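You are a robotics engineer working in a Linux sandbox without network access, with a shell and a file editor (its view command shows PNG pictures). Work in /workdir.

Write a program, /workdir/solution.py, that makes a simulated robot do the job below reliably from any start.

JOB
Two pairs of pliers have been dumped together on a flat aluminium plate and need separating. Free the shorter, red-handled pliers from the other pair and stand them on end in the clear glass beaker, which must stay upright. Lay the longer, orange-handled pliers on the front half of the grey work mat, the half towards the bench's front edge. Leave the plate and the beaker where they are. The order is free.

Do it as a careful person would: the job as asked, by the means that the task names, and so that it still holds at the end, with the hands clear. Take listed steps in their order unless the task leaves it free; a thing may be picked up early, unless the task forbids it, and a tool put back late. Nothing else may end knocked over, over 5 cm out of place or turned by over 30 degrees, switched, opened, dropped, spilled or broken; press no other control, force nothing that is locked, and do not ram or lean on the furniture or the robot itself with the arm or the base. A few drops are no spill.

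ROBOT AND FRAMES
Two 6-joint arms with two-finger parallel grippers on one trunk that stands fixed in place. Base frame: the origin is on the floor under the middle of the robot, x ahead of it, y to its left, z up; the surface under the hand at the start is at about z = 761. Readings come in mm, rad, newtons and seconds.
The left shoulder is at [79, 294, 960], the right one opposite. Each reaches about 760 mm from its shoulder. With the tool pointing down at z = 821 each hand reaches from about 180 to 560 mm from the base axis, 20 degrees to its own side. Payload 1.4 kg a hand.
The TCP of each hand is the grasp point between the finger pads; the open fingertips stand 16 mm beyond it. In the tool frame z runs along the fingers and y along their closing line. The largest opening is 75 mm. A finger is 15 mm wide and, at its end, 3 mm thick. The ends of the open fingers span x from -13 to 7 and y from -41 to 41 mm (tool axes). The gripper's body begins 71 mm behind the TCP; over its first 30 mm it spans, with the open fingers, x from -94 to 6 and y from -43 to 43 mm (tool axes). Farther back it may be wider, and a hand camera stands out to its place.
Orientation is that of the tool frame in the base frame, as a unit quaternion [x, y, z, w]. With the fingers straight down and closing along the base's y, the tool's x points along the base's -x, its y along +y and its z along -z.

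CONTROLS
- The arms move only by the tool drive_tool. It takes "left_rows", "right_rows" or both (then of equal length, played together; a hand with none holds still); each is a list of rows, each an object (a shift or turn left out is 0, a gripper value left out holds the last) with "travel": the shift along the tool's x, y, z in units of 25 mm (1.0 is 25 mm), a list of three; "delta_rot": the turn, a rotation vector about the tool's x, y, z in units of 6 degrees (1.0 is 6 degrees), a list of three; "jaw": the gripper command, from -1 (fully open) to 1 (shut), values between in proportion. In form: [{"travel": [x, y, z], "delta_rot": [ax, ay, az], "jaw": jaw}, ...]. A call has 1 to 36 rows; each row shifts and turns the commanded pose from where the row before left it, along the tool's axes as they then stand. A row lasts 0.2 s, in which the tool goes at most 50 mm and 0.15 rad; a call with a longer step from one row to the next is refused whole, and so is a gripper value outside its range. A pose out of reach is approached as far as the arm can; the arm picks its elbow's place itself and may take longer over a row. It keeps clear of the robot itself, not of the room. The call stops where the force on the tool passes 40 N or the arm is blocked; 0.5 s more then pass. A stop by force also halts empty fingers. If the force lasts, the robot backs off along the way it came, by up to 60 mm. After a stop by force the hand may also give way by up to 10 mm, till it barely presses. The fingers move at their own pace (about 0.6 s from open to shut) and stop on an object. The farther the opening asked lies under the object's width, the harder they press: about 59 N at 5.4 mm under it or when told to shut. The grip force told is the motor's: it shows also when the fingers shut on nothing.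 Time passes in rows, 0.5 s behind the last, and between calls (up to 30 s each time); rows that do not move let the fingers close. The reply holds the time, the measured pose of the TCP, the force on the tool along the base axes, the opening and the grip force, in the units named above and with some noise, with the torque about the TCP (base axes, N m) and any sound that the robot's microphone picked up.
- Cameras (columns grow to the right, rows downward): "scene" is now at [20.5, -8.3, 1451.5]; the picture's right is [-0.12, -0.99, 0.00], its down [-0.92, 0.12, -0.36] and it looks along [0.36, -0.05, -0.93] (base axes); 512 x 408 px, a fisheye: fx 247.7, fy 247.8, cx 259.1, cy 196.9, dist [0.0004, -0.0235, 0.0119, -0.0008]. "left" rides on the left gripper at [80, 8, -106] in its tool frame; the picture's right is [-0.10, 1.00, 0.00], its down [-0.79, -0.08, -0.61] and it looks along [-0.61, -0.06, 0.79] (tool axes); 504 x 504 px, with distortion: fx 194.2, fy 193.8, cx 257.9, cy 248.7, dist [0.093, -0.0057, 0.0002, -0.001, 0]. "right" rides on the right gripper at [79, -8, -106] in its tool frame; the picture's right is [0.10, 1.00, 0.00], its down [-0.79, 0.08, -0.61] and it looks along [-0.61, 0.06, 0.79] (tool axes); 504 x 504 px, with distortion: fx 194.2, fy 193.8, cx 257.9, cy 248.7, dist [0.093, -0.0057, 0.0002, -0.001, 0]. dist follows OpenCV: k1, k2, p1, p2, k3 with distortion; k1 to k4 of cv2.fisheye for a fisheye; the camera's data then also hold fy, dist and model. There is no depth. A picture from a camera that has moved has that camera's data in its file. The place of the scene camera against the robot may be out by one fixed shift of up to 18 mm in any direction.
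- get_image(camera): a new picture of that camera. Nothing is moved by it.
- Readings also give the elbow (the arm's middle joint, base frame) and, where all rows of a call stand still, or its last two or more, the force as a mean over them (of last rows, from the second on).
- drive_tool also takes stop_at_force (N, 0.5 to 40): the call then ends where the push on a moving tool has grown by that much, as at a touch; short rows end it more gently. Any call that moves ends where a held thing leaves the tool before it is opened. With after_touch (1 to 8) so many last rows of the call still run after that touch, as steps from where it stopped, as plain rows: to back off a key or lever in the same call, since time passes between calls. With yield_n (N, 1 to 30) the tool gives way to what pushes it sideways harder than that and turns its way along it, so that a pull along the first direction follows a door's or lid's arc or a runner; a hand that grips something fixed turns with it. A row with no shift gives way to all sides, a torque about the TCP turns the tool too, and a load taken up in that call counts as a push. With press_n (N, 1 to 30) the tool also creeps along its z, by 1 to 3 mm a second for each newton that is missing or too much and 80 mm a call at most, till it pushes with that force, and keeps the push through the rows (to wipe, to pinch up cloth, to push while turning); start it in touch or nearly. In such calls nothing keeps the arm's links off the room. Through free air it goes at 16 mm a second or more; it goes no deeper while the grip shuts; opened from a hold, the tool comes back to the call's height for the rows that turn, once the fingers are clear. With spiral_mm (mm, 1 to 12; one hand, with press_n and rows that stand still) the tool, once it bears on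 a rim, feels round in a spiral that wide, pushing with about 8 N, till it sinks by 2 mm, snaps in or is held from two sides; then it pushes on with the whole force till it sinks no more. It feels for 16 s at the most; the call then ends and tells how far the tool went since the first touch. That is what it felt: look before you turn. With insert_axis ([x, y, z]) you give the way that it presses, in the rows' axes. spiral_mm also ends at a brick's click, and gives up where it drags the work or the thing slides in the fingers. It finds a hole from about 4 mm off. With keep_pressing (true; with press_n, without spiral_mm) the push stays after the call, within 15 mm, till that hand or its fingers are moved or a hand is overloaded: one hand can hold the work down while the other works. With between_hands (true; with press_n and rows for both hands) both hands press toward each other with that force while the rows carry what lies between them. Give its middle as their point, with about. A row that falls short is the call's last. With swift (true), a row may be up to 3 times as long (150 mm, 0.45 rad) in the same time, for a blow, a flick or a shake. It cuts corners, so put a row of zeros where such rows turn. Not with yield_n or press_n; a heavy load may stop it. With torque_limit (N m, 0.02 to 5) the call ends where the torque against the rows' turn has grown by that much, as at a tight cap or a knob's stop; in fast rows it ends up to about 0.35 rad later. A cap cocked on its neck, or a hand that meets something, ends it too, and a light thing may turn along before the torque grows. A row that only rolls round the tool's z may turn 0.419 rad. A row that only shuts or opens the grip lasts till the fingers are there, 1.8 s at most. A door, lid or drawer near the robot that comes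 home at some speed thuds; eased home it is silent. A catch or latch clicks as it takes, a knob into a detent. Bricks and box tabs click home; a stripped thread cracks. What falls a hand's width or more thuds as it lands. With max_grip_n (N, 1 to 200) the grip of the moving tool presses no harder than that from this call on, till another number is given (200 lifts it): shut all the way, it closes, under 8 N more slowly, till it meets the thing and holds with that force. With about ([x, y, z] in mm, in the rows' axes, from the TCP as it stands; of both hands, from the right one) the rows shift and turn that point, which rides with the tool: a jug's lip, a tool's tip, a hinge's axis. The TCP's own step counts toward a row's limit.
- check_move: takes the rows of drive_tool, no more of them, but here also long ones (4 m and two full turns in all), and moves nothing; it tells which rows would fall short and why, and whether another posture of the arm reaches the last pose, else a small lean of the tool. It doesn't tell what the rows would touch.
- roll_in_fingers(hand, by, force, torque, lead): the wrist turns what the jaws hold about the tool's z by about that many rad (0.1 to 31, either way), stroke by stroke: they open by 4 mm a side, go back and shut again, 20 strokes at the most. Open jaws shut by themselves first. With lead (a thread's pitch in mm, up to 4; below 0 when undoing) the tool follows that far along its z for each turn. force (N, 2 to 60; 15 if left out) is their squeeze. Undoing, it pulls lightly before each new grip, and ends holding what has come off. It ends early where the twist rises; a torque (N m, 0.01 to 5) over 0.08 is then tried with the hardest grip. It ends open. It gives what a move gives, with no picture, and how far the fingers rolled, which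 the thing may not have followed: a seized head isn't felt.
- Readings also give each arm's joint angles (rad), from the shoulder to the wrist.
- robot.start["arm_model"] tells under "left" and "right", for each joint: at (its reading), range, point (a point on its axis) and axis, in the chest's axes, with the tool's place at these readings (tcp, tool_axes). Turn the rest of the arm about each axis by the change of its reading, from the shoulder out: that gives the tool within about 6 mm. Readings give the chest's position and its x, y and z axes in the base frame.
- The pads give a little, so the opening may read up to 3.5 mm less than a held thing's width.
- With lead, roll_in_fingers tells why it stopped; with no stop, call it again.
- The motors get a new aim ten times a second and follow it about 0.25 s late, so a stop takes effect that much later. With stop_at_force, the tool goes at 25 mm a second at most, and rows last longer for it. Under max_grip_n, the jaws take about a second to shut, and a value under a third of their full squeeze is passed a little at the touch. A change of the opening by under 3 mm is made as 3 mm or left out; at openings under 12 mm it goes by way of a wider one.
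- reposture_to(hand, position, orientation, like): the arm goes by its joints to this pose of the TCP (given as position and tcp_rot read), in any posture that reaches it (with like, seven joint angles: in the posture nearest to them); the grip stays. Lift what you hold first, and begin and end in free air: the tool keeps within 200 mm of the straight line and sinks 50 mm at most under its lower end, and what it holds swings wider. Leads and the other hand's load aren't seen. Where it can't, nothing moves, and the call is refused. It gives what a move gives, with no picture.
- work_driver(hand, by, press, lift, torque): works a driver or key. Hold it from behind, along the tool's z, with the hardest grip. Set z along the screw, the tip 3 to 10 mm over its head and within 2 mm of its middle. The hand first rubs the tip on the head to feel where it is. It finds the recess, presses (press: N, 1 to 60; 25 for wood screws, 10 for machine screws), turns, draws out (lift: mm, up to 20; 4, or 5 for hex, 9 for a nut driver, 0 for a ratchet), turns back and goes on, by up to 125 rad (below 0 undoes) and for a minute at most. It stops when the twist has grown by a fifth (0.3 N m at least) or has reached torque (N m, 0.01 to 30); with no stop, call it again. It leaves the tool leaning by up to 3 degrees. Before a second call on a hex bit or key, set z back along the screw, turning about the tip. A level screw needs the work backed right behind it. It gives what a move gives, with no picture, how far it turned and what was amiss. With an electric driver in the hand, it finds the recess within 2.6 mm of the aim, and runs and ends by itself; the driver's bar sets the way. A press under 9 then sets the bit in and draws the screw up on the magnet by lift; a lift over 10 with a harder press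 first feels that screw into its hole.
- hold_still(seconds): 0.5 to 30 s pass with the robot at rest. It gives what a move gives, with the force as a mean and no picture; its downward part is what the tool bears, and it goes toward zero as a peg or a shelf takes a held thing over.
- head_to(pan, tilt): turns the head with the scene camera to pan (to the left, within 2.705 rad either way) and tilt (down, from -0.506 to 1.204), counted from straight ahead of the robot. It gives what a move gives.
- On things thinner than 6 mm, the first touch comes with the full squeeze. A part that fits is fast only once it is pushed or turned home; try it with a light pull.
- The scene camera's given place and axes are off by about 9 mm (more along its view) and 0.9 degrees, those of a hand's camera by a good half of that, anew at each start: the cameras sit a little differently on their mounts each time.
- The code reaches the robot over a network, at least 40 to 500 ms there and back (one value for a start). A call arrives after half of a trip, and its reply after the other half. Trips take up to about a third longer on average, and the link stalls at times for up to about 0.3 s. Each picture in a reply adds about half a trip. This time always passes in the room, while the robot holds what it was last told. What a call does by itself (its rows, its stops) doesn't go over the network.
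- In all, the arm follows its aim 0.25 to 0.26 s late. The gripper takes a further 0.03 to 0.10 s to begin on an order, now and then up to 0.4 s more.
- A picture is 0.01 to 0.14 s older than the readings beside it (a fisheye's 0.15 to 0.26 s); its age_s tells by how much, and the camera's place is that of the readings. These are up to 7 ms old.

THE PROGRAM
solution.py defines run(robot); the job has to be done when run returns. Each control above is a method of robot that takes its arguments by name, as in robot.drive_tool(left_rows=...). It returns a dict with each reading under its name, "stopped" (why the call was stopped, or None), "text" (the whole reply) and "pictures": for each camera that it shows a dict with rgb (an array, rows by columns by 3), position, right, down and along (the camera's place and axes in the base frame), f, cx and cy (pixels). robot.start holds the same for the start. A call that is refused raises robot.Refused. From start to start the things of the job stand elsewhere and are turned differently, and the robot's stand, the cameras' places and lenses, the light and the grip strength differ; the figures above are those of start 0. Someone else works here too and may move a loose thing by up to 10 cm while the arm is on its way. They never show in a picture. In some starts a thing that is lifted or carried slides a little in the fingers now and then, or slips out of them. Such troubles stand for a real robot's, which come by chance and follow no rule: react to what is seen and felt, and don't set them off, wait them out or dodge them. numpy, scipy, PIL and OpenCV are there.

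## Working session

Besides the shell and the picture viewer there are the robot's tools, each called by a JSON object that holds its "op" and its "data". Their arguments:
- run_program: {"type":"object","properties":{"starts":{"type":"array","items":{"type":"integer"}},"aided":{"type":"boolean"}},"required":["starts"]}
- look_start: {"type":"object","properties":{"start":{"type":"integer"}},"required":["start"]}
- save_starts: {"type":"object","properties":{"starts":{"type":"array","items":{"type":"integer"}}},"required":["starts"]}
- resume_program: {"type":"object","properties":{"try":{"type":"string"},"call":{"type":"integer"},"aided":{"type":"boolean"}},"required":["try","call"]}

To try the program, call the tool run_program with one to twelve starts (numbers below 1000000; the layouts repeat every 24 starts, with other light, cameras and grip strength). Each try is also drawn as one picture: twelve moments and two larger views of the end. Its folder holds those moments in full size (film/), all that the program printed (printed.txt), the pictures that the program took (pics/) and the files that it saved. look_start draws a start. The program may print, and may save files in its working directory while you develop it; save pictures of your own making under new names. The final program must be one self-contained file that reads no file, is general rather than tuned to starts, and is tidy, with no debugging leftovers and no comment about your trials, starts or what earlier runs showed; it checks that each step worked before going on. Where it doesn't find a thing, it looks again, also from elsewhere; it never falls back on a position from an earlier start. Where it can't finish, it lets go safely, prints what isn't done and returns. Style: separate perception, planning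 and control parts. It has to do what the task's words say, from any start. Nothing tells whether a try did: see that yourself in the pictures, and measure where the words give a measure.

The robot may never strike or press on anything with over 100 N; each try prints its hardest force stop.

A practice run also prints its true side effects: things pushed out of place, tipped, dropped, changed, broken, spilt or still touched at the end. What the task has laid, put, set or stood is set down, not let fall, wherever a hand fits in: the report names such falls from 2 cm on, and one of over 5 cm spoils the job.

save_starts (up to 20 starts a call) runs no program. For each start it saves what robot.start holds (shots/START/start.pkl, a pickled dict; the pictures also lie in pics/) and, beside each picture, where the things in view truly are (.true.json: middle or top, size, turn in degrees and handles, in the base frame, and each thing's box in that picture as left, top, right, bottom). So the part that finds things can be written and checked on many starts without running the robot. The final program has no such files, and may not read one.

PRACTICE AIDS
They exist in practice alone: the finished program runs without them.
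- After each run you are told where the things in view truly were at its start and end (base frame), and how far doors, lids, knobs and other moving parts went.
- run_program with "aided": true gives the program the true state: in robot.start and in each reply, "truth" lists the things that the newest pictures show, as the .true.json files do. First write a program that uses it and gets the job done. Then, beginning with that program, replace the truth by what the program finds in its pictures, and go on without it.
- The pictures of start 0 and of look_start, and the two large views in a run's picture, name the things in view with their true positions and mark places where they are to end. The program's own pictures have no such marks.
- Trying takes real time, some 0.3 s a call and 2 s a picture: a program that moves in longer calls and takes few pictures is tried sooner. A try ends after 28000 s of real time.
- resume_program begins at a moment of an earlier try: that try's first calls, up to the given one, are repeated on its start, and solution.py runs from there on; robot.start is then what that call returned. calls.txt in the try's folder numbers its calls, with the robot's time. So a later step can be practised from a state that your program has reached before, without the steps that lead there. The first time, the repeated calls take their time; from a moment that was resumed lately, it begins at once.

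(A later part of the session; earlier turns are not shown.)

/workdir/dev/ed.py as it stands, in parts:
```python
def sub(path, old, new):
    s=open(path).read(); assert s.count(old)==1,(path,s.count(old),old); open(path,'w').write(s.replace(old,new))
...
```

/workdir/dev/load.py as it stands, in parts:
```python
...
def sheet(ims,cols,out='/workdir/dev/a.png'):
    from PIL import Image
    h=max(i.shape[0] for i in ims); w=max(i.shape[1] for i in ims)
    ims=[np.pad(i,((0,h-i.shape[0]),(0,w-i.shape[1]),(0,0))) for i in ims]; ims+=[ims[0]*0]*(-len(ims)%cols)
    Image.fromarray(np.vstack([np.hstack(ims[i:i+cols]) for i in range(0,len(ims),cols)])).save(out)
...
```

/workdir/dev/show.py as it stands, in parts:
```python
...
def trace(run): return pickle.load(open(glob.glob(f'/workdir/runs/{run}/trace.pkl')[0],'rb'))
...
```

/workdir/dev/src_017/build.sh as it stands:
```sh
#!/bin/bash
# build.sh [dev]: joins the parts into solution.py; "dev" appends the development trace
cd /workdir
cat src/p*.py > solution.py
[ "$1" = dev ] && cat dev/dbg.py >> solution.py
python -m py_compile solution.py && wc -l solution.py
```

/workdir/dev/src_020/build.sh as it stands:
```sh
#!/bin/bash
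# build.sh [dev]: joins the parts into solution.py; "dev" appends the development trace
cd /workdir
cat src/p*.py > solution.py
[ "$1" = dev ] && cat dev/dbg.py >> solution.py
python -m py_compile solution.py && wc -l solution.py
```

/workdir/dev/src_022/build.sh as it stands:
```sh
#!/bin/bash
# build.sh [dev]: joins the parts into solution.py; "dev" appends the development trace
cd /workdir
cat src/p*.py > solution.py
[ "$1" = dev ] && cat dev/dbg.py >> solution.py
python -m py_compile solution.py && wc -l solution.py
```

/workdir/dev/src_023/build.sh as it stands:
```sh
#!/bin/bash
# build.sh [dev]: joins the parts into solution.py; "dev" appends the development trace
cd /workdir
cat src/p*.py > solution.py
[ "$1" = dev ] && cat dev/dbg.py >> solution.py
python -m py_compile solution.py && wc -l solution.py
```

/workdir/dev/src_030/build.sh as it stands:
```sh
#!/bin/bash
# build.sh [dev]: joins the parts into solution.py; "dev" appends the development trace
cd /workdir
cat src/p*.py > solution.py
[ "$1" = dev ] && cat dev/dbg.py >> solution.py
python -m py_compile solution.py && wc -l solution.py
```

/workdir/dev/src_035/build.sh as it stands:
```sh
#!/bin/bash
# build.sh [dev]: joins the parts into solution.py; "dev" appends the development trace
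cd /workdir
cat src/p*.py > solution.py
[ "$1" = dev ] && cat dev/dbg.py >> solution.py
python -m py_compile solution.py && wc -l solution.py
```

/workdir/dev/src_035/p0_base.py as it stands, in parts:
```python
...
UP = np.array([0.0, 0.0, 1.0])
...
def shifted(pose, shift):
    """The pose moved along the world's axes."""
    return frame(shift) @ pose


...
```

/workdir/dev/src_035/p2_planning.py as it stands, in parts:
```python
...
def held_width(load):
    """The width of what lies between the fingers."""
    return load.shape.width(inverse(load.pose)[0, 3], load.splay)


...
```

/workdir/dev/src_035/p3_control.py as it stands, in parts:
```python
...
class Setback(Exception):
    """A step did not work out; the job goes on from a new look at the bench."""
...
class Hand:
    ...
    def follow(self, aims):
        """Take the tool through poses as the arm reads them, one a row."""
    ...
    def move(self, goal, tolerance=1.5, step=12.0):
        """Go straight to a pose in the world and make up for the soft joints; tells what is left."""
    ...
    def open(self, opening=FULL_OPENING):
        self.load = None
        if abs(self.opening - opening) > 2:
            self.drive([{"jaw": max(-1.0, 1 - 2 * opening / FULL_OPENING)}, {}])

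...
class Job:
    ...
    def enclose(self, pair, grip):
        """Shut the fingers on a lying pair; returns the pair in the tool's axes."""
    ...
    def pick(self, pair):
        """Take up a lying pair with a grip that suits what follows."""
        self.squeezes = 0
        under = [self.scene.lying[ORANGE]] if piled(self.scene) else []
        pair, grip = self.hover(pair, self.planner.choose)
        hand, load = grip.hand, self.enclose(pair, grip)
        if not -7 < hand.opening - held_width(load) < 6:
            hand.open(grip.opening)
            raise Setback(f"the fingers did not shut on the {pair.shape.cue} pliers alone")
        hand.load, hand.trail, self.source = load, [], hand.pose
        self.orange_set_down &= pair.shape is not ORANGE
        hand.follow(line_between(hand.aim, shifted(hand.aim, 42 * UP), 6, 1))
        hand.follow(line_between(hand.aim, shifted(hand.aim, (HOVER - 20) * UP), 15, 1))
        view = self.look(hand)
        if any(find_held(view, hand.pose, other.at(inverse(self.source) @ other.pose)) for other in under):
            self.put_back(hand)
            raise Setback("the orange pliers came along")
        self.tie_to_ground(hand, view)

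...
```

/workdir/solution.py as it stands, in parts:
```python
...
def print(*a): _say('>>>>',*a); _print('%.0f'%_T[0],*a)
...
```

```bash
cd /workdir && cat > dev/exp_touch.py <<'EOF'
import numpy as np
from scipy.spatial.transform import Rotation
def run(robot):
    r=robot.hold_still(seconds=.5)
    R=Rotation.from_quat(r['left_tcp_rot']).as_matrix()
    def show(tag,r):
        p=robot.get_image(camera='left'); t=p['truth']; t=t['things'] if isinstance(t,dict) else t
        print(tag,r['left_position'],r['left_wrist_force'],r['left_gripper_width'],[(x['name'][:6],x.get('centre'),x.get('size'),x.get('turn_deg',x.get('yaw'))) for x in t if 'pliers' in x['name']])
        return t
    print(show('s',r))
    for i in range(8):
        r=robot.drive_tool(left_rows=[{'travel':(R.T@[0,0,-3/25]).tolist()},{}]); show(i,r)
    robot.get_image(camera='right'); robot.get_image(camera='scene')
    r=robot.drive_tool(left_rows=[{'jaw':1.0},{},{}]); show('shut',r)
EOF
cp dev/exp_touch.py solution.py
```

```text
(no output)
```

{"op": "resume_program", "data": {"try": "035_start55", "call": 11, "aided": true}}

```text
start 55: the program ran to its end; ended at 45 s after 22 calls; force stops 0; side effects: pump pliers is still touched; pump pliers/arm is still touched; picture: runs/036_start55/film.png
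truly, at the start (base frame, mm): pliers middle [320.0, 35.0, 789.0], turned -91.0 degrees; beaker top [271.0, -194.0, 765.0], turned -42.0 degrees; water pump pliers middle [320.0, 29.0, 777.0], turned -90.0 degrees; grey work mat top [530.0, 165.0, 762.0], turned -90.0 degrees; big fan flashlight button middle [490.0, 188.0, 910.0], slid to -0.0 (shut 0.0, open 1.0); aluminium cooling plate middle [320.0, 30.0, 765.0], turned -90.0 degrees; big fan flashlight middle [523.0, 178.0, 882.0], turned 73.0 degrees; lab beaker middle [270.0, -193.0, 808.0], turned -42.0 degrees; big fan flashlight tail cap middle [524.0, 178.0, 772.0], turned 73.0 degrees; nail brush middle [460.0, -185.0, 778.0], turned -85.0 degrees; cotton swab middle [495.0, -95.0, 764.0], turned -10.0 degrees; solder spool middle [491.0, -296.0, 782.0], turned -60.0 degrees; battery pack middle [520.0, 425.0, 816.0], turned 60.0 degrees; led board middle [550.0, -85.0, 764.0], turned -90.0 degrees; cotton swab middle [546.0, -172.0, 763.0], turned -3.0 degrees; cotton swab middle [542.0, -194.0, 763.0], turned 4.0 degrees
truly, at the end (base frame, mm): pliers middle [314.0, 33.0, 792.0], turned -87.0 degrees; water pump pliers middle [321.0, 29.0, 777.0], turned -91.0 degrees; grey work mat top [530.0, 165.0, 762.0], turned -90.0 degrees; aluminium cooling plate middle [320.0, 30.0, 765.0], turned -90.0 degrees; big fan flashlight tail cap middle [524.0, 178.0, 772.0], turned 73.0 degrees; cotton swab middle [495.0, -95.0, 764.0], turned -10.0 degrees; big fan flashlight middle [523.0, 178.0, 882.0], turned 73.0 degrees; lab beaker middle [270.0, -193.0, 808.0], turned -42.0 degrees; led board middle [550.0, -85.0, 764.0], turned -90.0 degrees; nail brush middle [460.0, -185.0, 778.0], turned -85.0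 degrees; fine tweezers arm middle [584.0, -104.0, 765.0], turned to -0.0 degrees (shut 0.0, open 2.0); fine tweezers middle [593.0, -99.0, 763.0], turned 28.0 degrees; cotton swab middle [546.0, -172.0, 763.0], turned -3.0 degrees; cotton swab middle [542.0, -194.0, 763.0], turned 4.0 degrees; solder spool middle [673.0, 59.0, 783.0], turned -113.0 degrees; solder spool middle [491.0, -296.0, 782.0], turned -60.0 degrees
truly, parts that move: big fan flashlight button slides from 0 (shut) to 1 (open) mm: -0 at the start, -0 to -0 on the way, -0 at the end; charger go key slides from 0 (shut) to 2 (open) mm: -0 at the start, -0 to -0 on the way, -0 at the end; charger lid turns from 0 (shut) to 105 (open) degrees: -0 at the start, -0 to -0 on the way, -0 at the end; fine tweezers arm turns from 0 (shut) to 2 (open) degrees: -0 at the start, -0 to -0 on the way, -0 at the end
08.0], 'size': [75.0, 71.0, 95.0], 'yaw': -42.0, 'tilt': 0, 'foot_top_z': [761.0, 856.0]}, {'name': 'led board', 'centre': [550.0, -85.0, 764.0], 'size': [38.0, 38.0, 3.0], 'yaw': -90.0, 'tilt': 0, 'foot_top_z': [762.0, 765.0]}, {'name': 'nail brush', 'centre': [460.0, -185.0, 778.0], 'size': [95.0, 36.0, 34.0], 'yaw': -85.0, 'tilt': 0, 'foot_top_z': [761.0, 795.0]}, {'name': 'fine tweezers arm', 'centre': [584.0, -104.0, 765.0], 'moves': 'turns', 'axis': [-0.47, 0.88, 0.0], 'pivot': [540.0, -127.0, 763.0], 'now': -0.0, 'shut_open': [0.0, 2.0]}, {'name': 'fine tweezers', 'centre': [593.0, -99.0, 763.0], 'size': [120.0, 9.0, 1.0], 'yaw': 28.0, 'tilt': 0, 'foot_top_z': [762.0, 763.0]}, {'name': 'cotton swab', 'centre': [546.0, -172.0, 763.0], 'size': [76.0, 5.0, 5.0], 'yaw': -3.0, 'tilt': 0, 'foot_top_z': [761.0, 765.0]}, {'name': 'cotton swab', 'centre': [638.0, -55.0, 764.0], 'size': [76.0, 5.0, 5.0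], 'yaw': -151.0, 'tilt': 0, 'foot_top_z': [762.0, 767.0]}]
0 [318.4, 67.8, 817.8] [1.1, 1.2, 2.6] 75.0 [('pliers', [320.0, 35.0, 789.0], [173.0, 40.0, 16.0], -91.0), ('water ', [320.0, 29.0, 777.0], [243.0, 58.0, 17.0], -90.0)]
1 [317.6, 68.3, 813.6] [0.6, -0.4, 1.6] 75.0 [('pliers', [320.0, 35.0, 789.0], [173.0, 40.0, 16.0], -91.0), ('water ', [320.0, 29.0, 777.0], [243.0, 58.0, 17.0], -90.0)]
2 [317.7, 67.9, 811.2] [0.8, 0.4, 1.7] 75.0 [('pliers', [320.0, 35.0, 789.0], [173.0, 40.0, 16.0], -91.0), ('water ', [320.0, 29.0, 777.0], [243.0, 58.0, 17.0], -90.0)]
3 [317.3, 68.3, 808.0] [0.4, 0.9, 2.3] 75.0 [('pliers', [320.0, 35.0, 789.0], [173.0, 40.0, 16.0], -91.0), ('water ', [320.0, 29.0, 777.0], [243.0, 58.0, 17.0], -90.0)]
4 [317.1, 68.4, 805.2] [-0.5, 0.2, 1.8] 75.0 [('pliers', [320.0, 35.0, 789.0], [173.0, 40.0, 16.0], -91.0), ('water ', [320.0, 29.0, 777.0], [243.0, 58.0, 17.0], -90.0)]
5 [317.1, 68.6, 802.0] [0.2, 0.2, 1.7] 75.0 [('pliers', [320.0, 35.0, 789.0], [173.0, 40.0, 16.0], -91.0), ('water ', [320.0, 29.0, 777.0], [243.0, 58.0, 17.0], -90.0)]
6 [317.5, 68.5, 799.2] [0.1, -0.5, 2.1] 75.0 [('pliers', [320.0, 35.0, 789.0], [173.0, 40.0, 16.0], -91.0), ('water ', [320.0, 29.0, 777.0], [243.0, 58.0, 17.0], -90.0)]
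7 [317.6, 67.8, 796.4] [0.9, -0.8, 2.5] 75.0 [('pliers', [320.0, 35.0, 789.0], [173.0, 40.0, 16.0], -91.0), ('water ', [320.0, 29.0, 777.0], [243.0, 58.0, 17.0], -90.0)]
shut [317.9, 68.4, 795.7] [1.7, 0.4, 1.6] 56.1 [('pliers', [314.0, 33.0, 792.0], [173.0, 40.0, 16.0], -87.0), ('water ', [321.0, 29.0, 777.0], [243.0, 58.0, 17.0], -91.0)]
```

```bash
cd /workdir && src/build.sh dev; ls runs/036_start55/pics | head -30; cd dev && python - <<'EOF'
from PIL import Image
import glob,numpy as np
from show import *
fs=sorted(glob.glob('/workdir/runs/036_start55/pics/*left.png'))
L=trace('035_start55')['log']
p7=[e for e in L if e['n']==7 and 'pic' in e][0]['pic']['rgb']
p6=[e for e in L if e['n']==6 and 'pic' in e][0]['pic']['rgb']
ims=[p6,p7]+[np.array(Image.open(f).convert('RGB')) for f in fs[-10:]]
ims=[ims[i] for i in (0,1,2,7,10,11)]
sheet([cv2.resize(i[40:340,160:360],None,fx=1.6,fy=1.6,interpolation=cv2.INTER_CUBIC) for i in ims],6)
print(fs)
EOF
```

```text
1820 solution.py
015_left.json
015_left.png
017_left.json
017_left.png
019_left.json
019_left.png
022_left.json
022_left.png
024_left.json
024_left.png
027_left.json
027_left.png
029_left.json
029_left.png
031_left.json
031_left.png
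034_left.json
034_left.png
036_left.json
036_left.png
037_right.json
037_right.png
038_scene.json
038_scene.png
040_left.json
040_left.png
['/workdir/runs/036_start55/pics/015_left.png', '/workdir/runs/036_start55/pics/017_left.png', '/workdir/runs/036_start55/pics/019_left.png', '/workdir/runs/036_start55/pics/022_left.png', '/workdir/runs/036_start55/pics/024_left.png', '/workdir/runs/036_start55/pics/027_left.png', '/workdir/runs/036_start55/pics/029_left.png', '/workdir/runs/036_start55/pics/031_left.png', '/workdir/runs/036_start55/pics/034_left.png', '/workdir/runs/036_start55/pics/036_left.png', '/workdir/runs/036_start55/pics/040_left.png']
```

View /workdir/dev/a.png

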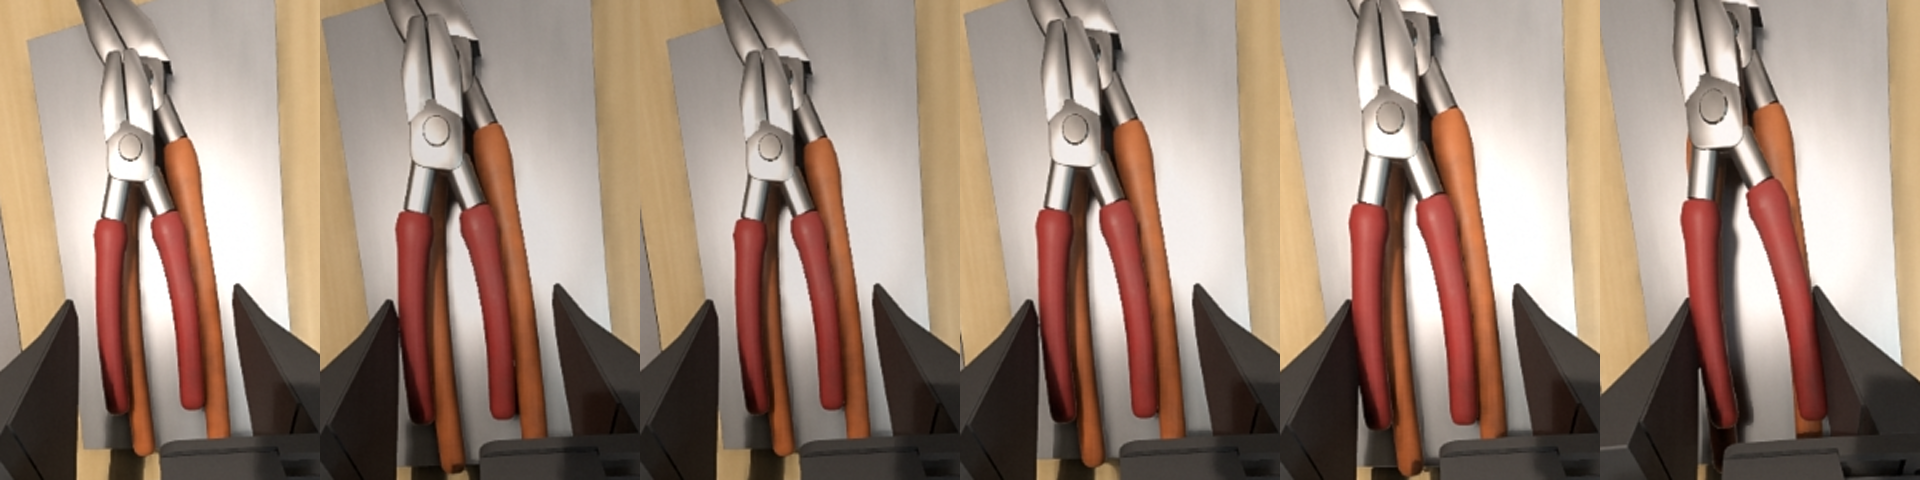

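```bash
cd /workdir && cat > dev/exp_touch.py <<'EOF'
import numpy as np
from scipy.spatial.transform import Rotation
UPMM=3.0; PITCH=0; YAW=0
def run(robot):
    r=robot.hold_still(seconds=.5); z0=r['left_position'][2]
    R=Rotation.from_quat(r['left_tcp_rot']).as_matrix()
    print(r['left_position'])
    if UPMM:
        for i in range(8):
            r=robot.drive_tool(left_rows=[{'travel':(R.T@[0,0,1.5/25]).tolist()},{}])
            if r['left_position'][2]>z0+UPMM-.7: break
    if PITCH or YAW: r=robot.drive_tool(left_rows=[{'delta_rot':((R.T@[0,0,YAW]+[0,PITCH,0])/6).tolist()},{},{}])
    print(r['left_position'])
    r=robot.drive_tool(left_rows=[{'jaw':1.0},{},{}]); print('shut',r['left_gripper_width'])
    for i in range(3):
        r=robot.drive_tool(left_rows=[{'travel':(R.T@[0,0,3/25]).tolist()},{}]); print(r['left_position'],r['left_gripper_width'])
    robot.get_image(camera='left')
EOF
cp dev/exp_touch.py solution.py
```

```text
(no output)
```

{"op": "resume_program", "data": {"try": "035_start55", "call": 15}}

```text
start 55: the program ran to its end; ended at 49 s after 11 calls; force stops 0; side effects: pliers is still touched; pliers/arm is still touched; picture: runs/037_start55/film.png
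truly, at the start (base frame, mm): pliers middle [320.0, 35.0, 789.0], turned -91.0 degrees; beaker top [271.0, -194.0, 765.0], turned -42.0 degrees; water pump pliers middle [320.0, 29.0, 777.0], turned -90.0 degrees; grey work mat top [530.0, 165.0, 762.0], turned -90.0 degrees; big fan flashlight button middle [490.0, 188.0, 910.0], slid to -0.0 (shut 0.0, open 1.0); aluminium cooling plate middle [320.0, 30.0, 765.0], turned -90.0 degrees; big fan flashlight middle [523.0, 178.0, 882.0], turned 73.0 degrees; lab beaker middle [270.0, -193.0, 808.0], turned -42.0 degrees; big fan flashlight tail cap middle [524.0, 178.0, 772.0], turned 73.0 degrees; nail brush middle [460.0, -185.0, 778.0], turned -85.0 degrees; cotton swab middle [495.0, -95.0, 764.0], turned -10.0 degrees; solder spool middle [491.0, -296.0, 782.0], turned -60.0 degrees; battery pack middle [520.0, 425.0, 816.0], turned 60.0 degrees; led board middle [550.0, -85.0, 764.0], turned -90.0 degrees; cotton swab middle [546.0, -172.0, 763.0], turned -3.0 degrees; cotton swab middle [542.0, -194.0, 763.0], turned 4.0 degrees
truly, at the end (base frame, mm): pliers middle [309.0, 38.0, 795.0], turned -92.0 degrees; water pump pliers middle [325.0, 32.0, 777.0], turned -84.0 degrees; grey work mat top [530.0, 165.0, 762.0], turned -90.0 degrees; aluminium cooling plate middle [321.0, 30.0, 765.0], turned -90.0 degrees; big fan flashlight tail cap middle [524.0, 178.0, 772.0], turned 73.0 degrees; cotton swab middle [495.0, -95.0, 764.0], turned -10.0 degrees; big fan flashlight middle [523.0, 178.0, 882.0], turned 73.0 degrees; lab beaker middle [270.0, -193.0, 808.0], turned -42.0 degrees; led board middle [550.0, -85.0, 764.0], turned -90.0 degrees; nail brush middle [460.0, -185.0, 778.0], turned -85.0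 degrees; fine tweezers arm middle [584.0, -104.0, 765.0], turned to -0.0 degrees (shut 0.0, open 2.0); cotton swab middle [546.0, -172.0, 763.0], turned -3.0 degrees; cotton swab middle [542.0, -194.0, 763.0], turned 4.0 degrees; solder spool middle [673.0, 59.0, 783.0], turned -113.0 degrees; solder spool middle [491.0, -296.0, 782.0], turned -60.0 degrees; soldering iron cord middle [493.0, -500.0, 767.0]
truly, parts that move: big fan flashlight button slides from 0 (shut) to 1 (open) mm: -0 at the start, -0 to -0 on the way, -0 at the end; fine tweezers arm turns from 0 (shut) to 2 (open) degrees: -0 at the start, -0 to -0 on the way, -0 at the end
[321.9, 71.3, 797.9]
[322.2, 71.2, 801.2]
shut 64.8
[322.0, 71.2, 802.0] 64.5
[320.7, 72.0, 802.5] 64.2
[317.7, 73.9, 804.5] 53.4
```

{"op": "resume_program", "data": {"try": "035_start55", "call": 35}}

```text
start 55: the program ran to its end; ended at 91 s after 12 calls; force stops 0; side effects: pliers is still touched; pliers/arm is still touched; picture: runs/038_start55/film.png
truly, at the start (base frame, mm): pliers middle [320.0, 35.0, 789.0], turned -91.0 degrees; beaker top [271.0, -194.0, 765.0], turned -42.0 degrees; water pump pliers middle [320.0, 29.0, 777.0], turned -90.0 degrees; grey work mat top [530.0, 165.0, 762.0], turned -90.0 degrees; big fan flashlight button middle [490.0, 188.0, 910.0], slid to -0.0 (shut 0.0, open 1.0); aluminium cooling plate middle [320.0, 30.0, 765.0], turned -90.0 degrees; big fan flashlight middle [523.0, 178.0, 882.0], turned 73.0 degrees; lab beaker middle [270.0, -193.0, 808.0], turned -42.0 degrees; big fan flashlight tail cap middle [524.0, 178.0, 772.0], turned 73.0 degrees; nail brush middle [460.0, -185.0, 778.0], turned -85.0 degrees; cotton swab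 middle [495.0, -95.0, 764.0], turned -10.0 degrees; solder spool middle [491.0, -296.0, 782.0], turned -60.0 degrees; battery pack middle [520.0, 425.0, 816.0], turned 60.0 degrees; led board middle [550.0, -85.0, 764.0], turned -90.0 degrees; cotton swab middle [546.0, -172.0, 763.0], turned -3.0 degrees; cotton swab middle [542.0, -194.0, 763.0], turned 4.0 degrees
truly, at the end (base frame, mm): pliers middle [304.0, 40.0, 794.0], turned -96.0 degrees; water pump pliers middle [325.0, 30.0, 777.0], turned -87.0 degrees; grey work mat top [530.0, 165.0, 762.0], turned -90.0 degrees; aluminium cooling plate middle [320.0, 30.0, 765.0], turned -90.0 degrees; big fan flashlight tail cap middle [524.0, 178.0, 772.0], turned 73.0 degrees; cotton swab middle [495.0, -95.0, 764.0], turned -10.0 degrees; lab beaker middle [270.0, -193.0, 808.0], turned -42.0 degrees; big fan flashlight middle [523.0, 178.0, 882.0], turned 73.0 degrees; led board middle [550.0, -85.0, 764.0], turned -90.0 degrees; nail brush middle [460.0, -185.0, 778.0], turned -85.0 degrees; fine tweezers arm middle [584.0, -104.0, 765.0], turned to -0.0 degrees (shut 0.0, open 2.0); cotton swab middle [546.0, -172.0, 763.0], turned -3.0 degrees; cotton swab middle [542.0, -194.0, 763.0], turned 4.0 degrees; solder spool middle [673.0, 59.0, 783.0], turned -113.0 degrees; solder spool middle [491.0, -296.0, 782.0], turned -60.0 degrees; soldering iron cord middle [493.0, -500.0, 767.0]
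truly, parts that move: big fan flashlight button slides from 0 (shut) to 1 (open) mm: -0 at the start, -0 to -0 on the way, -0 at the end; fine tweezers arm turns from 0 (shut) to 2 (open) degrees: -0 at the start, -0 to -0 on the way, -0 at the end; charger lid turns from 0 (shut) to 105 (open) degrees: -0 at the start, -0 to -0 on the way, -0 at the end; solder station heat dial turns from -120 (shut) to 120 (open) degrees: -120 at the start, -120 to -120 on the way, -120 at the end
[320.9, 60.9, 798.3]
[319.6, 61.8, 802.1]
shut 63.0
[315.9, 62.2, 804.2] 53.1
[315.5, 62.8, 804.9] 53.1
[314.7, 64.2, 806.1] 53.1
```

```bash
cd /workdir && src/build.sh dev; cd dev && python - <<'EOF'
from show import *
L=trace('035_start55')['log']
ns=sorted({e['n'] for e in L if 'pic' in e})
print(ns[-16:])
ims=[]
for n in (50,51,56,57,63,64):
    e=[e for e in L if e['n']==n and 'pic' in e][0]; im=e['pic']['rgb'][0:400,100:420].copy(); cv2.putText(im,str(n),(4,16),0,.6,(255,255,0),2); ims.append(im)
sheet(ims,6)
EOF
```

```text
1820 solution.py
[50, 51, 52, 53, 54, 55, 56, 57, 58, 59, 60, 61, 62, 63, 64, 65]
```

View /workdir/dev/a.png

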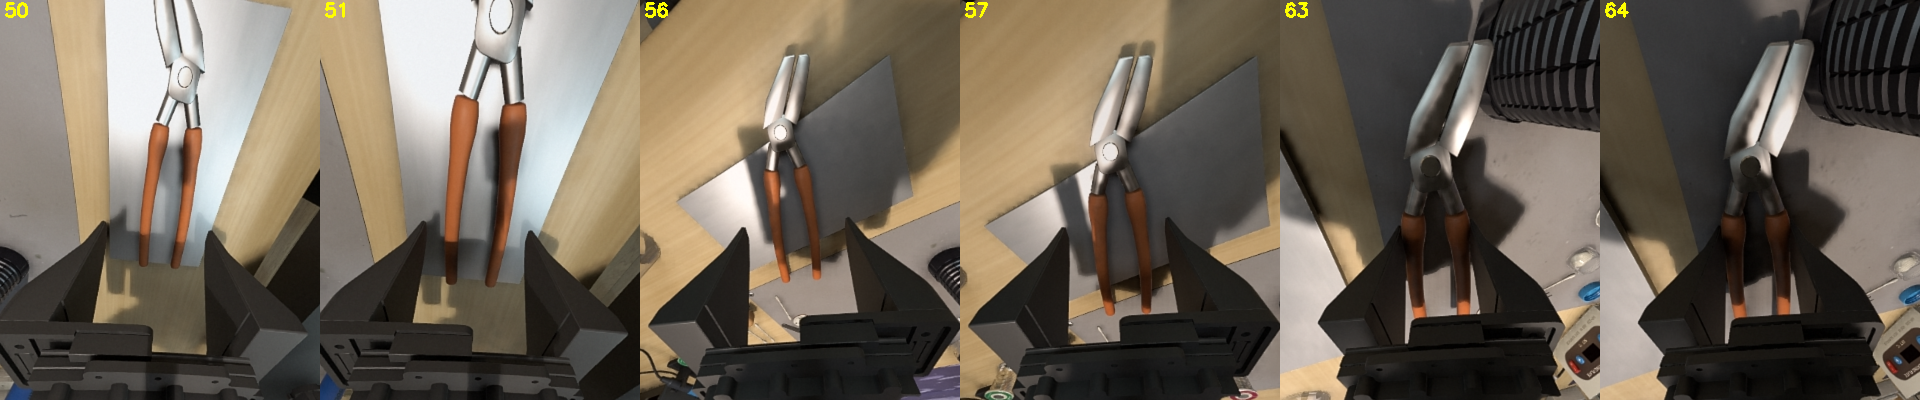

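```bash
cd /workdir && python - <<'EOF'
exec(open('dev/ed.py').read())
sub('src/p3_control.py','''        hand, load = grip.hand, self.enclose(pair, grip)
        if not -7 < hand.opening - held_width(load) < 6:
            hand.open(grip.opening)
            raise Setback(f"the fingers did not shut on the {pair.shape.cue} pliers alone")
        hand.load, hand.trail, self.source = load, [], hand.pose
''','''        hand, load = grip.hand, self.enclose(pair, grip)
        self.source, width = hand.pose, held_width(load)
        for _ in range(6 if under else 0):  # a finger that has caught the lower pair too rides off it
            if hand.opening > width + 4:
                hand.follow([shifted(hand.aim, 3 * UP)])
        if not width - 7 < hand.opening < width + 6:
            hand.move(self.source, 3)
            hand.open(grip.opening)
            raise Setback(f"the fingers did not shut on the {pair.shape.cue} pliers alone")
        hand.load, hand.trail = load, []
''')
EOF
src/build.sh dev; bash dev/key.sh 035_start31 | head -40; bash dev/key.sh 035_start30 | grep -v PICK | cut -c1-170
```

```text
1825 solution.py
== 035_start31
 8.1 #3 SCENE plate [317.3 49.6] rim [ 266.9 -172.7] stands False {'orange': [320, 89, 775, -90, 0, 81], 'red': [328, 90, 787, -92, 1, 94]}
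 8.1 PICK red ['handles', 'finish'] ('1.01', 'left', 12, 1, 30, -4.2, 75)
 17.2 PICK red ['handles', 'finish'] ('0.74', 'left', 4, 1, 30, -6.0, 75)
 34.5 shut 66.0 
 35.8 >>>> Setback: the fingers did not shut on the red pliers alone.
 45.4 #8 SCENE plate [317. 50.5] rim [ 266.5 -171.8] stands False {'orange': [320, 90, 775, -90, 0, 80], 'red': [327, 91, 787, -92, 1, 94]}
 45.4 PICK red ['handles', 'finish'] ('0.40', 'left', 12, 1, 25, -4.5, 75)
 54.3 PICK red ['handles', 'finish'] ('0.40', 'left', 12, 1, 25, -6.8, 75)
 75.8 shut 63.9 
 77.0 >>>> Setback: the fingers did not shut on the red pliers alone.
 87.0 #13 SCENE plate [317. 50.5] rim [ 266.9 -172.1] stands False {'orange': [317, 91, 776, -88, 0, 80], 'red': [325, 92, 787, -93, 0, 94]}
 87.0 PICK red ['handles', 'finish'] ('0.16', 'left', 12, 1, 25, -4.8, 75)
 87.0 PICK red ['handles', 'put_aside'] ('0.49', 'left', 12, -1, 20, -4.0, 75)
 87.0 PICK red ['joint', 'put_aside'] ('0.60', 'left', 82, -1, 1, -2.6, 57)
 87.0 PICK red ['head', 'put_aside'] ('0.83', 'left', 96, -1, 1, -0.6, 55)
103.2 PICK red ['handles', 'finish'] ('0.16', 'left', 12, 1, 25, -6.5, 75)
103.2 PICK red ['handles', 'put_aside'] ('0.49', 'left', 12, -1, 20, -5.5, 75)
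103.2 PICK red ['joint', 'put_aside'] ('0.10', 'left', 82, -1, 13, -2.7, 56)
103.2 PICK red ['head', 'put_aside'] ('0.10', 'left', 96, -1, 1, -1.1, 55)
116.0 shut 51.9 
119.9 #18 held FAILED 21/25 change [-19.8 1.8 -22.7] [ -5.3 -47.9 1.2] grip at [64.1 3.2 5.6] splay -0.2
119.9 LAY 1.02 (array([345., 289., 769.]), array([45., 0., 0.]))
139.8 touch True F 4.5 lowest z 770.5 ypr [45.1 0.4 -0.4] lag [2.6 3.2 3.8]
149.8 #23 SCENE plate [317.1 50.5] rim [ 266.7 -172.1] stands False {'orange': [314, 92, 776, -87, 1, 94], 'red': [317, 261, 769, 45, 0, 94]}
149.8 PICK red ['handles', 'finish'] ('1.02', 'left', 12, 1, 25, 0.0, 74)
163.7 PICK red ['handles', 'finish'] ('1.02', 'left', 12, 1, 25, 0.0, 75)
166.0 #25 near FAILED 24/94 [324.9 270.5 768.5] [69.9 -0.2 -0. ] splay -1.3
166.0 >>>> Setback: the red pliers are not where they were.
178.9 #26 SCENE plate [317.1 50.4] rim [ 266.8 -172.2] stands False {'orange': [314, 91, 776, -87, 1, 94], 'red': [302, 309, 769, 65, 0, 94]}
178.9 PICK red ['handles', 'finish'] ('1.02', 'left', 12, 1, 25, 0.0, 74)
192.8 PICK red ['handles', 'finish'] ('1.02', 'left', 12, 1, 25, 0.0, 74)
200.0 !! drive_tool stopped in row 2 (left hand): the force on the tool passed its limit at 40 N (the readings are from after the stop); the commanded pose is now the measured one | []
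200.0 >>>> Setback: the left arm was stopped: stopped in row 2 (left hand): the force on the tool passed its limit at 40 N (the readings are from after the stop); the commanded pose is now t
212.9 #30 SCENE plate [317.2 50.5] rim [ 266.9 -172.4] stands False {'orange': [314, 92, 776, -87, 1, 94], 'red': [302, 310, 769, 65, 0, 94]}
212.9 PICK red ['handles', 'finish'] ('0.40', 'left', 12, 1, 25, 0.0, 74)
224.7 PICK red ['handles', 'finish'] ('0.40', 'left', 12, 1, 25, 0.0, 75)
244.1 touch True F 11.6 tips z 760.8 lag [ 2.4 1.3 11. ]
245.7 shut 54.3 
249.6 STAND 1.04 -120 dip 26
== 035_start30
 8.3 #3 SCENE plate [385.3 88.2] rim [ 309.2 -117.4] stands False {'orange': [389, 128, 775, -90, 0, 81], 'red': [397, 129, 787, -91, 1, 94]}
 31.3 shut 53.2 
 35.2 !! drive_tool stopped in row 4 (left hand): the held thing left the tool; the commanded pose is now the measured one | []
 35.2 >>>> Setback: the red pliers have slipped out of the fingers.
 40.6 #8 SCENE plate [385.4 88.3] rim [ 309.3 -117.4] stands False {'orange': [390, 128, 776, -91, 0, 78], 'red': [378, 137, 787, -88, -2, 94]}
 63.9 #10 near FAILED 29/27 [388.7 126.3 775.2] [-89.6 -0.7 0.1] splay 0.1
 90.2 shut 64.0 
 91.2 >>>> Setback: the fingers did not shut on the red pliers alone.
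104.6 #15 SCENE plate [385.4 88.2] rim [ 309.2 -117.6] stands False {'orange': [389, 127, 776, -90, 0, 77], 'red': [378, 136, 788, -89, -3, 93]}
122.8 #17 near FAILED 23/23 [387.8 126.8 775.7] [-89.3 -0.5 -0.2] splay -0.0
139.9 shut 25.9 
143.8 #21 held FAILED 7/23 change [-20. 6.7 -52. ] [ 1.1 -23.8 0.6] grip at [127.6 -8.8 31.4] splay -0.1
143.8 LAY 1.02 (array([332., 321., 769.]), array([90., 0., 0.]))
153.8 !! drive_tool stopped in row 4 (left hand): the held thing left the tool; the commanded pose is now the measured one | []
153.8 >>>> Setback: the red pliers have slipped out of the fingers.
157.8 #22 SCENE plate [385.3 88.7] rim [ 309. -117.2] stands False {'orange': [393, 130, 775, -91, 0, 94], 'red': [282, 301, 769, 77, 0, 94]}
184.4 touch True F 6.3 tips z 760.0 lag [-1.2 -0.2 7.7]
185.9 shut 24.1 
189.7 LAY 1.02 (array([328., 321., 769.]), array([90., 0., 0.]))
198.1 >>>> Setback: the pliers have shifted in the fingers.
206.6 #31 SCENE plate [385.4 88.3] rim [ 309.2 -117.6] stands False {'orange': [393, 129, 775, -91, 0, 94], 'red': [314, 529, 769, 52, 3, 91]}
206.6 LAY 1.02 (array([384., 307., 769.]), array([-90., 0., 0.]))
235.1 touch True F 12.1 lowest z 793.2 ypr [-90. 0.1 0.2] lag [ 7.1 -3.8 21.3]
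235.1 >>>> Setback: the pliers are held up above the surface.
238.7 !! drive_tool stopped in row 2 (left hand): the held thing left the tool; the commanded pose is now the measured one | []
238.7 >>>> Setback: the red pliers have slipped out of the fingers.
251.9 #36 SCENE plate [384.3 92.3] rim [ 309.1 -117.4] stands False {'orange': [387, 135, 776, -91, 7, 94], 'red': [335, 346, 770, -90, 0, 92]}
277.8 touch True F 5.5 tips z 759.8 lag [ 0.6 0.1 10.1]
279.2 shut 53.9 
285.9 !! drive_tool stopped in row 6 (left hand): the held thing left the tool; the commanded pose is now the measured one | []
285.9 >>>> Setback: the red pliers have slipped out of the fingers.
292.2 #42 SCENE plate [384.3 92.3] rim [ 309.2 -117.5] stands False {'orange': [387, 134, 776, -91, 7, 94], 'red': [334, 345, 771, -88, 0, 92]}
317.8 touch True F 4.6 tips z 760.0 lag [2. 0.6 8. ]
319.2 shut 53.9 
332.6 touch True F 3.1 lowest z 764.4 ypr [-88.3 -3.7 0.3] lag [0.5 3.7 1.2]
336.8 >>>> Setback: the orange pliers came along.
341.5 #48 SCENE plate [384.1 92.3] rim [ 309. -117.5] stands False {'orange': [387, 135, 776, -91, 7, 94], 'red': [334, 344, 771, -88, 0, 92]}
364.2 touch True F 7.3 tips z 760.0 lag [-0.6 -0.2 10.5]
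365.7 shut 53.9 
379.9 touch True F 5.0 lowest z 763.4 ypr [-86.2 -4.4 0.2] lag [0.6 3.9 3.4]
384.0 >>>> Setback: the orange pliers came along.
388.7 #54 SCENE plate [384.3 92.3] rim [ 309.2 -117.4] stands False {'orange': [387, 135, 777, -91, 7, 94], 'red': [333, 343, 771, -86, 0, 92]}
411.6 touch True F 12.1 tips z 765.5 lag [ 9.9 7.8 12.1]
413.0 shut 54.2 
416.9 #59 held FAILED 9/22 change [-53.9 0.6 -81.2] [-3.5 11. -7.3] grip at [-178.5 -76.1 49.7] splay 6.9
416.9 STAND 0.89 -120 dip 23
427.5 #60 rim FAILED 74/75 [ 25.1 41.3 159.5] [63.4 77.6 2.5]
433.7 #62 rim FAILED 72/76 [ 21.1 34.2 144.4] [62.7 84.3 0.9]
436.2 #63 rim FAILED 72/74 [ 41.8 28.4 150.2] [56.9 84.6 -3.3]
439.0 #64 rim FAILED 72/76 [ 5.1 50. 149.6] [63.1 84.2 1.5]
439.0 >>>> Setback: the beaker is not where it was.
455.4 #65 SCENE plate [384.3 92. ] rim [ 309.2 -117.7] stands False {'orange': [387, 134, 776, -91, 7, 94]}
455.4 STAND 0.40 -120 dip 24
470.5 #67 rim FAILED 71/76 [ 17.7 35.7 142.7] [67.5 83.9 6.4]
472.2 #68 rim FAILED 72/75 [ 40.1 27.6 148.4] [58. 84.3 -2. ]
475.0 #69 rim FAILED 69/76 [ 3.8 49.7 149.5] [60.4 84.5 -0.2]
475.0 >>>> Setback: the beaker is not where it was.
488.0 #70 SCENE plate [384.1 92.3] rim [ 309. -117.6] stands False {'orange': [387, 134, 777, -91, 7, 94]}
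488.0 STAND 0.16 -120 dip 24
500.4 #71 rim FAILED 72/75 [ 25.7 43. 161. ] [58.4 77.9 -1. ]
506.1 #73 rim FAILED 71/75 [ 19.1 36.2 141.6] [69.4 84.1 8.7]
508.6 #74 rim FAILED 72/75 [ 42.4 28.6 151.1] [52.6 84.5 -7. ]
511.4 #75 rim FAILED 70/75 [ 5. 50.1 147.2] [66.8 84.1 5.9]
511.4 >>>> Setback: the beaker is not where it was.
529.3 #76 SCENE plate [384.1 92.1] rim [ 308.9 -117.6] stands False {'orange': [387, 134, 776, -91, 7, 94]}
529.3 STAND 0.06 -120 dip 24
543.4 #78 rim FAILED 70/75 [ 19.3 33. 145.4] [63. 84.6 1.9]
545.6 #79 rim FAILED 73/74 [ 44. 27.4 150.8] [ 47.1 84.7 -12.5]
548.3 #80 rim FAILED 71/75 [ 4.3 50.1 148.3] [67.6 84.5 6.8]
548.3 >>>> Setback: the beaker is not where it was.
562.2 #81 SCENE plate [384.2 92.4] rim [ 309. -117.2] stands False {'orange': [387, 135, 776, -91, 7, 94]}
562.2 LAY 1.02 (array([380.5, 323.5, 769. ]), array([60., 0., 0.]))
586.5 touch True F 10.3 lowest z 765.8 ypr [60.1 -0.1 -0.3] lag [-2.1 -2.4 6.1]
596.3 #86 SCENE plate [384.2 91.9] rim [ 309.1 -118. ] stands False {'orange': [387, 134, 776, -91, 7, 94], 'red': [362, 287, 769, 59, 0, 94]}
615.5 #89 plate FAILED 31/34
619.4 #90 plate FAILED 24/27
627.5 touch True F 13.4 tips z 761.5 lag [ 3.5 -1. 12.6]
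629.0 shut 53.5 
632.9 STAND 1.01 -105 dip 27
658.4 touch True F -1.7 lowest z 764.3 ypr [ -95.7 88.1 -169.5] lag [ 0.1 0.8 -1.4]
673.2 #97 SCENE plate [378.2 98.5] rim [ 309.7 -118.5] stands True {'orange': [380, 142, 776, -90, 8, 94]}
701.7 touch True F 5.2 tips z 771.7 lag [ 4. -1.6 7.8]
703.2 shut 49.3 
719.3 #102 SCENE plate [378.5 98.2] rim [ 309.8 -118.6] stands True {'orange': [381, 138, 776, -90, 0, 94]}
747.4 touch True F 1.1 tips z 768.7 lag [ 1.2 -1.9 4.4]
748.9 shut 53.2 
751.2 !! drive_tool stopped in row 6 (left hand): the held thing left the tool; the commanded pose is now the measured one | []
751.2 >>>> Setback: the orange pliers have slipped out of the fingers.
757.1 #107 SCENE plate [378.6 98.3] rim [ 309.6 -118.7] stands True {'orange': [378, 144, 776, -89, 0, 94]}
783.5 touch True F 6.0 tips z 768.0 lag [ 3.4 -5.5 11.6]
785.0 shut 52.8 
788.9 LAY 0.64 (array([530.6, 173. , 775.7]), array([ 92., 0., -15.]))
815.7 touch True F 5.0 lowest z 779.2 ypr [ 91.7 -0.2 -15.5] lag [-0.6 -4. 11.7]
832.0 #117 SCENE plate [378.9 98.3] rim [ 309.7 -118.3] stands True {'orange': [535, 139, 769, 91, 0, 92]}
```

```bash
cd /workdir && awk '$1>=178 && $1<=213' runs/035_start31/trace.txt | cut -c1-200 | sed -E 's/ +/ /g'; echo; awk '$1>=292 && $1<=440' runs/035_start30/trace.txt | grep -v PICK | cut -c1-200 | sed -E 's/ +/ /g' | grep -v "move to"
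```

```text
178.9 #26 SCENE plate [317.1 50.4] rim [ 266.8 -172.2] stands False {'orange': [314, 91, 776, -87, 1, 94], 'red': [302, 309, 769, 65, 0, 94]}
178.9 PICK red ['handles', 'finish'] ('1.02', 'left', 12, 1, 25, 0.0, 74)
192.8 sweep left [307.7 293.8 874. ] lag [-0.1 -0.6 -0.8] 0.8deg
192.8 #27 ground 65/68
192.8 #27 tie d [ 0.1 -0.1 -0.7] offset [-2.6 21.8 5.4] twist [-0.8 1.5 0.3]
192.8 #27 near 91/94 [300.2 306.4 766.6] [65. -0.5 0. ] splay 0.0
192.8 PICK red ['handles', 'finish'] ('1.02', 'left', 12, 1, 25, 0.0, 74)
195.8 move to [303.3 313.1 820.7] left [-1. 0.5 -0.4] 0.3deg lag [-0.4 -0.1 0.1]
195.8 #28 ground 73/76
195.8 #28 tie d [ 7.8 -24.7 15.4] offset [ 5.2 -3. 20.8] twist [ 3.4 -2.3 3.1]
195.8 #28 near 88/94 [298.3 279.7 769.5] [63.9 0.1 0.2] splay 0.8
198.4 move to [301.7 286.4 800.6] left [-0.7 -0.1 -0.6] 0.3deg lag [-0.6 -1.4 -0. ]
198.4 #29 ground 57/78
198.4 #29 tie d [ -5.2 -18.2 10.9] offset [ 0. -21.2 31.7] twist [ 4.7 -3.3 4.2]
198.4 #29 near 83/94 [296.5 262.6 770.2] [63.5 -0.3 0. ] splay 1.9
200.0 !! drive_tool stopped in row 2 (left hand): the force on the tool passed its limit at 40 N (the readings are from after the stop); the commanded pose is now the measured one | []
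200.0 >>>> Setback: the left arm was stopped: stopped in row 2 (left hand): the force on the tool passed its limit at 40 N (the readings are from after the stop); the commanded pose is now the measure
200.0 move to [294.7 266.6 810.5] left [ 0.6 2.7 -1.2] 3.9deg lag [0. 0. 0.]
201.4 move to [309.2 287. 835.2] left [-1.4 2.2 -4. ] 0.5deg lag [-1.4 2.2 -4. ]
203.1 move to [304.1 314.1 879.1] left [ 3.2 -4.5 0.3] 1.1deg lag [ 1.8 -2.2 -3.7]
211.8 sweep left [ 256.1 413.8 1028.6] lag [-0.1 3. -6.2] 1.1deg
212.9 #30 SCENE plate [317.2 50.5] rim [ 266.9 -172.4] stands False {'orange': [314, 92, 776, -87, 1, 94], 'red': [302, 310, 769, 65, 0, 94]}
212.9 PICK red ['handles', 'finish'] ('0.40', 'left', 12, 1, 25, 0.0, 74)

292.2 #42 SCENE plate [384.3 92.3] rim [ 309.2 -117.5] stands False {'orange': [387, 134, 776, -91, 7, 94], 'red': [334, 345, 771, -88, 0, 92]}
303.3 sweep left [319.4 333.8 884.7] lag [0.7 2.4 2.1] 0.9deg
303.3 #43 ground 87/97
303.3 #43 tie d [-0.7 -0.2 0. ] offset [15.3 6.1 0.2] twist [-0.4 -0.1 2.3]
303.3 #43 near 94/94 [335.6 345. 766.7] [-88. -2. 0.4] splay 0.0
303.3 #43 near 45/45 [386.5 131.9 776.2] [-90.9 -1.1 0.2] splay 7.1
306.3 #44 ground 70/72
306.3 #44 tie d [ 1.7 -0.4 0.7] offset [17. 5.7 1. ] twist [-0.7 0. 2.4]
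306.3 #44 near 94/94 [335.7 345.9 766.7] [-88.2 -1.8 0.5] splay 0.1
308.9 #45 ground 64/64
308.9 #45 tie d [ 1. -0.1 0.8] offset [17.9 5.6 1.8] twist [-1. 0.1 2.4]
308.9 #45 near 94/94 [335.7 346.7 767.3] [-88.2 -1.9 0.4] splay 0.1
310.2 #46 ground 58/58
310.2 #46 tie d [ 0.1 -0. -0.1] offset [18.1 5.6 1.7] twist [-1. 0.1 2.3]
310.2 #46 near 94/94 [335.8 346.8 767.1] [-88.3 -2.1 0.3] splay 0.1
317.8 touch True F 4.6 tips z 760.0 lag [2. 0.6 8. ]
319.2 shut 53.9 fingers 5 [-1.8 3.6 -2.9]
323.1 #47 held 62/65 change [ 0.8 0. -0.2] [-0.3 -0.7 0. ] grip at [ 5.7 0.1 12.5] splay 0.3
323.1 #47 held 29/29 change [ 5.4 4.1 -97.2] [2.1 2.6 0.1] grip at [-217. -51.3 95.4] splay 7.0
332.6 touch True F 3.1 lowest z 764.4 ypr [-88.3 -3.7 0.3] lag [0.5 3.7 1.2]
336.8 >>>> Setback: the orange pliers came along.
340.4 sweep left [ 257.4 409.4 1030.9] lag [ 1.2 -1.4 -3.9] 1.0deg
341.5 #48 SCENE plate [384.1 92.3] rim [ 309. -117.5] stands False {'orange': [387, 135, 776, -91, 7, 94], 'red': [334, 344, 771, -88, 0, 92]}
348.5 sweep left [320.3 333.4 884. ] lag [1. 2.7 1.4] 0.9deg
348.5 #49 ground 87/97
348.5 #49 tie d [-0.2 0.2 -0.7] offset [15.1 6.3 -0.4] twist [-0.3 -0.1 2.4]
348.5 #49 near 94/94 [335.6 343.8 766.5] [-87.9 -2.1 1.5] splay -0.0
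348.5 #49 near 46/46 [386.3 131.8 775.8] [-90.9 -1.1 0.3] splay 7.1
351.1 #50 ground 70/73
351.1 #50 tie d [1.7 0. 1.1] offset [16.8 6.3 0.6] twist [-0.6 0.1 2.4]
351.1 #50 near 94/94 [335.5 344.8 766.3] [-88. -1.7 0.7] splay 0.1
354.2 #51 ground 64/63
354.2 #51 tie d [ 0.8 -0.2 0.8] offset [17.6 6. 1.4] twist [-0.8 0.2 2.3]
354.2 #51 near 94/94 [335.7 345.5 767.1] [-87.9 -2.1 0.3] splay 0.1
356.3 #52 ground 56/56
356.3 #52 tie d [ 0.5 -0. 0. ] offset [18.1 6. 1.5] twist [-1. 0.1 2.4]
356.3 #52 near 94/94 [335.7 345.6 767.4] [-88.1 -2.3 0.7] splay 0.0
364.2 touch True F 7.3 tips z 760.0 lag [-0.6 -0.2 10.5]
365.7 shut 53.9 fingers 5 [-1.8 3.6 -2.9]
369.6 #53 held 64/65 change [ 0.6 0. -0.2] [ 1.4 -0.3 0. ] grip at [ 6.5 -0.1 12.2] splay 0.3
369.6 #53 held 30/30 change [ 9.1 0.7 -98.1] [2.6 3.2 0.2] grip at [-219.4 -48.7 93.9] splay 7.1
379.9 touch True F 5.0 lowest z 763.4 ypr [-86.2 -4.4 0.2] lag [0.6 3.9 3.4]
384.0 >>>> Setback: the orange pliers came along.
387.6 sweep left [ 257.6 410.5 1031.9] lag [ 1.4 -0.3 -2.9] 0.5deg
388.7 #54 SCENE plate [384.3 92.3] rim [ 309.2 -117.4] stands False {'orange': [387, 135, 777, -91, 7, 94], 'red': [333, 343, 771, -86, 0, 92]}
398.9 sweep left [318.6 353.8 881.6] lag [1.7 2.7 1. ] 0.5deg
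398.9 #55 ground 125/140
398.9 #55 tie d [ 4.8 -3.2 4. ] offset [19.9 3.1 3.5] twist [0.4 0.2 1.8]
398.9 #55 near 94/94 [333.6 340.4 767.8] [-85.7 -1.8 -0.2] splay 0.2
398.9 #55 near 71/70 [386.8 129.1 776.5] [-90.9 -1.2 0.1] splay 7.2
401.6 #56 ground 95/119
401.6 #56 tie d [ 1.6 -1.2 0.1] offset [21.5 2. 3.6] twist [0.8 0.1 2.1]
401.6 #56 near 94/94 [334.3 338. 767. ] [-85.9 -2.9 -0.2] splay 0.4
404.1 #57 ground 78/117
404.1 #57 tie d [ 0.3 -0.5 -0. ] offset [21.8 1.5 3.6] twist [ 0.9 -0. 2. ]
404.1 #57 near 93/94 [334.4 336.2 766.9] [-85.9 -3.2 -0.4] splay 0.6
405.3 #58 ground 71/120
405.3 #58 tie d [0.6 8.7 1.3] offset [22.4 10.2 4.8] twist [ 2. -1.1 1.4]
405.3 #58 near 94/94 [334.8 342.2 767.7] [-85.7 -4.9 -1. ] splay 0.9
411.6 touch True F 12.1 tips z 765.5 lag [ 9.9 7.8 12.1]
413.0 shut 54.2 fingers 5 [-1.8 3.6 -2.9]
416.9 #59 held 73/74 change [ 0.6 -0.3 0.8] [ 0.9 1.3 -0. ] grip at [-15.2 0.5 15.4] splay 0.5
416.9 #59 held FAILED 9/22 change [-53.9 0.6 -81.2] [-3.5 11. -7.3] grip at [-178.5 -76.1 49.7] splay 6.9
416.9 #59 ground 95/107
416.9 #59 tie d [ 0.8 -4.3 -2.1] offset [23.3 5.9 2.8] twist [ 1. -0.1 2. ]
416.9 STAND 0.89 -120 dip 23
426.3 sweep left [ 328.1 -52.2 1048.5] lag [ 4.5 4.8 -10.6] 2.5deg
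427.5 #60 held 75/75 change [-0.2 -0.2 -0.4] [-0.6 1.1 -0.3] grip at [-15.3 0.4 15.6] splay 0.5
427.5 #60 rim FAILED 74/75 [ 25.1 41.3 159.5] [63.4 77.6 2.5]
430.4 #61 held 75/75 change [-0.1 0.2 -0.1] [ 0.3 -0.2 -0.3] grip at [-15.2 0.2 15.7] splay 0.6
430.4 #61 rim 18/17 [ 4.9 -12.4 4.1] [-0. 0.2 -0.3]
430.4 #61 tie d [-5.6 11.6 -3.6] offset [17.7 17.5 -0.9] twist [ 0. -0.3 0. ]
433.7 #62 held 71/75 change [-0.1 0.2 -0.1] [ 0.3 -0. -0.1] grip at [-15.1 0.1 15.8] splay 0.6
433.7 #62 rim FAILED 72/76 [ 21.1 34.2 144.4] [62.7 84.3 0.9]
436.2 #63 held 72/74 change [-0. -0.1 -0. ] [-0.3 -0. -0.2] grip at [-15.1 -0. 15.8] splay 0.6
436.2 #63 rim FAILED 72/74 [ 41.8 28.4 150.2] [56.9 84.6 -3.3]
439.0 #64 held 72/74 change [-0.1 -0.1 -0.1] [ 0.2 -0.1 -0.2] grip at [-15.1 0. 16. ] splay 0.5
439.0 #64 rim FAILED 72/76 [ 5.1 50. 149.6] [63.1 84.2 1.5]
439.0 >>>> Setback: the beaker is not where it was.
```

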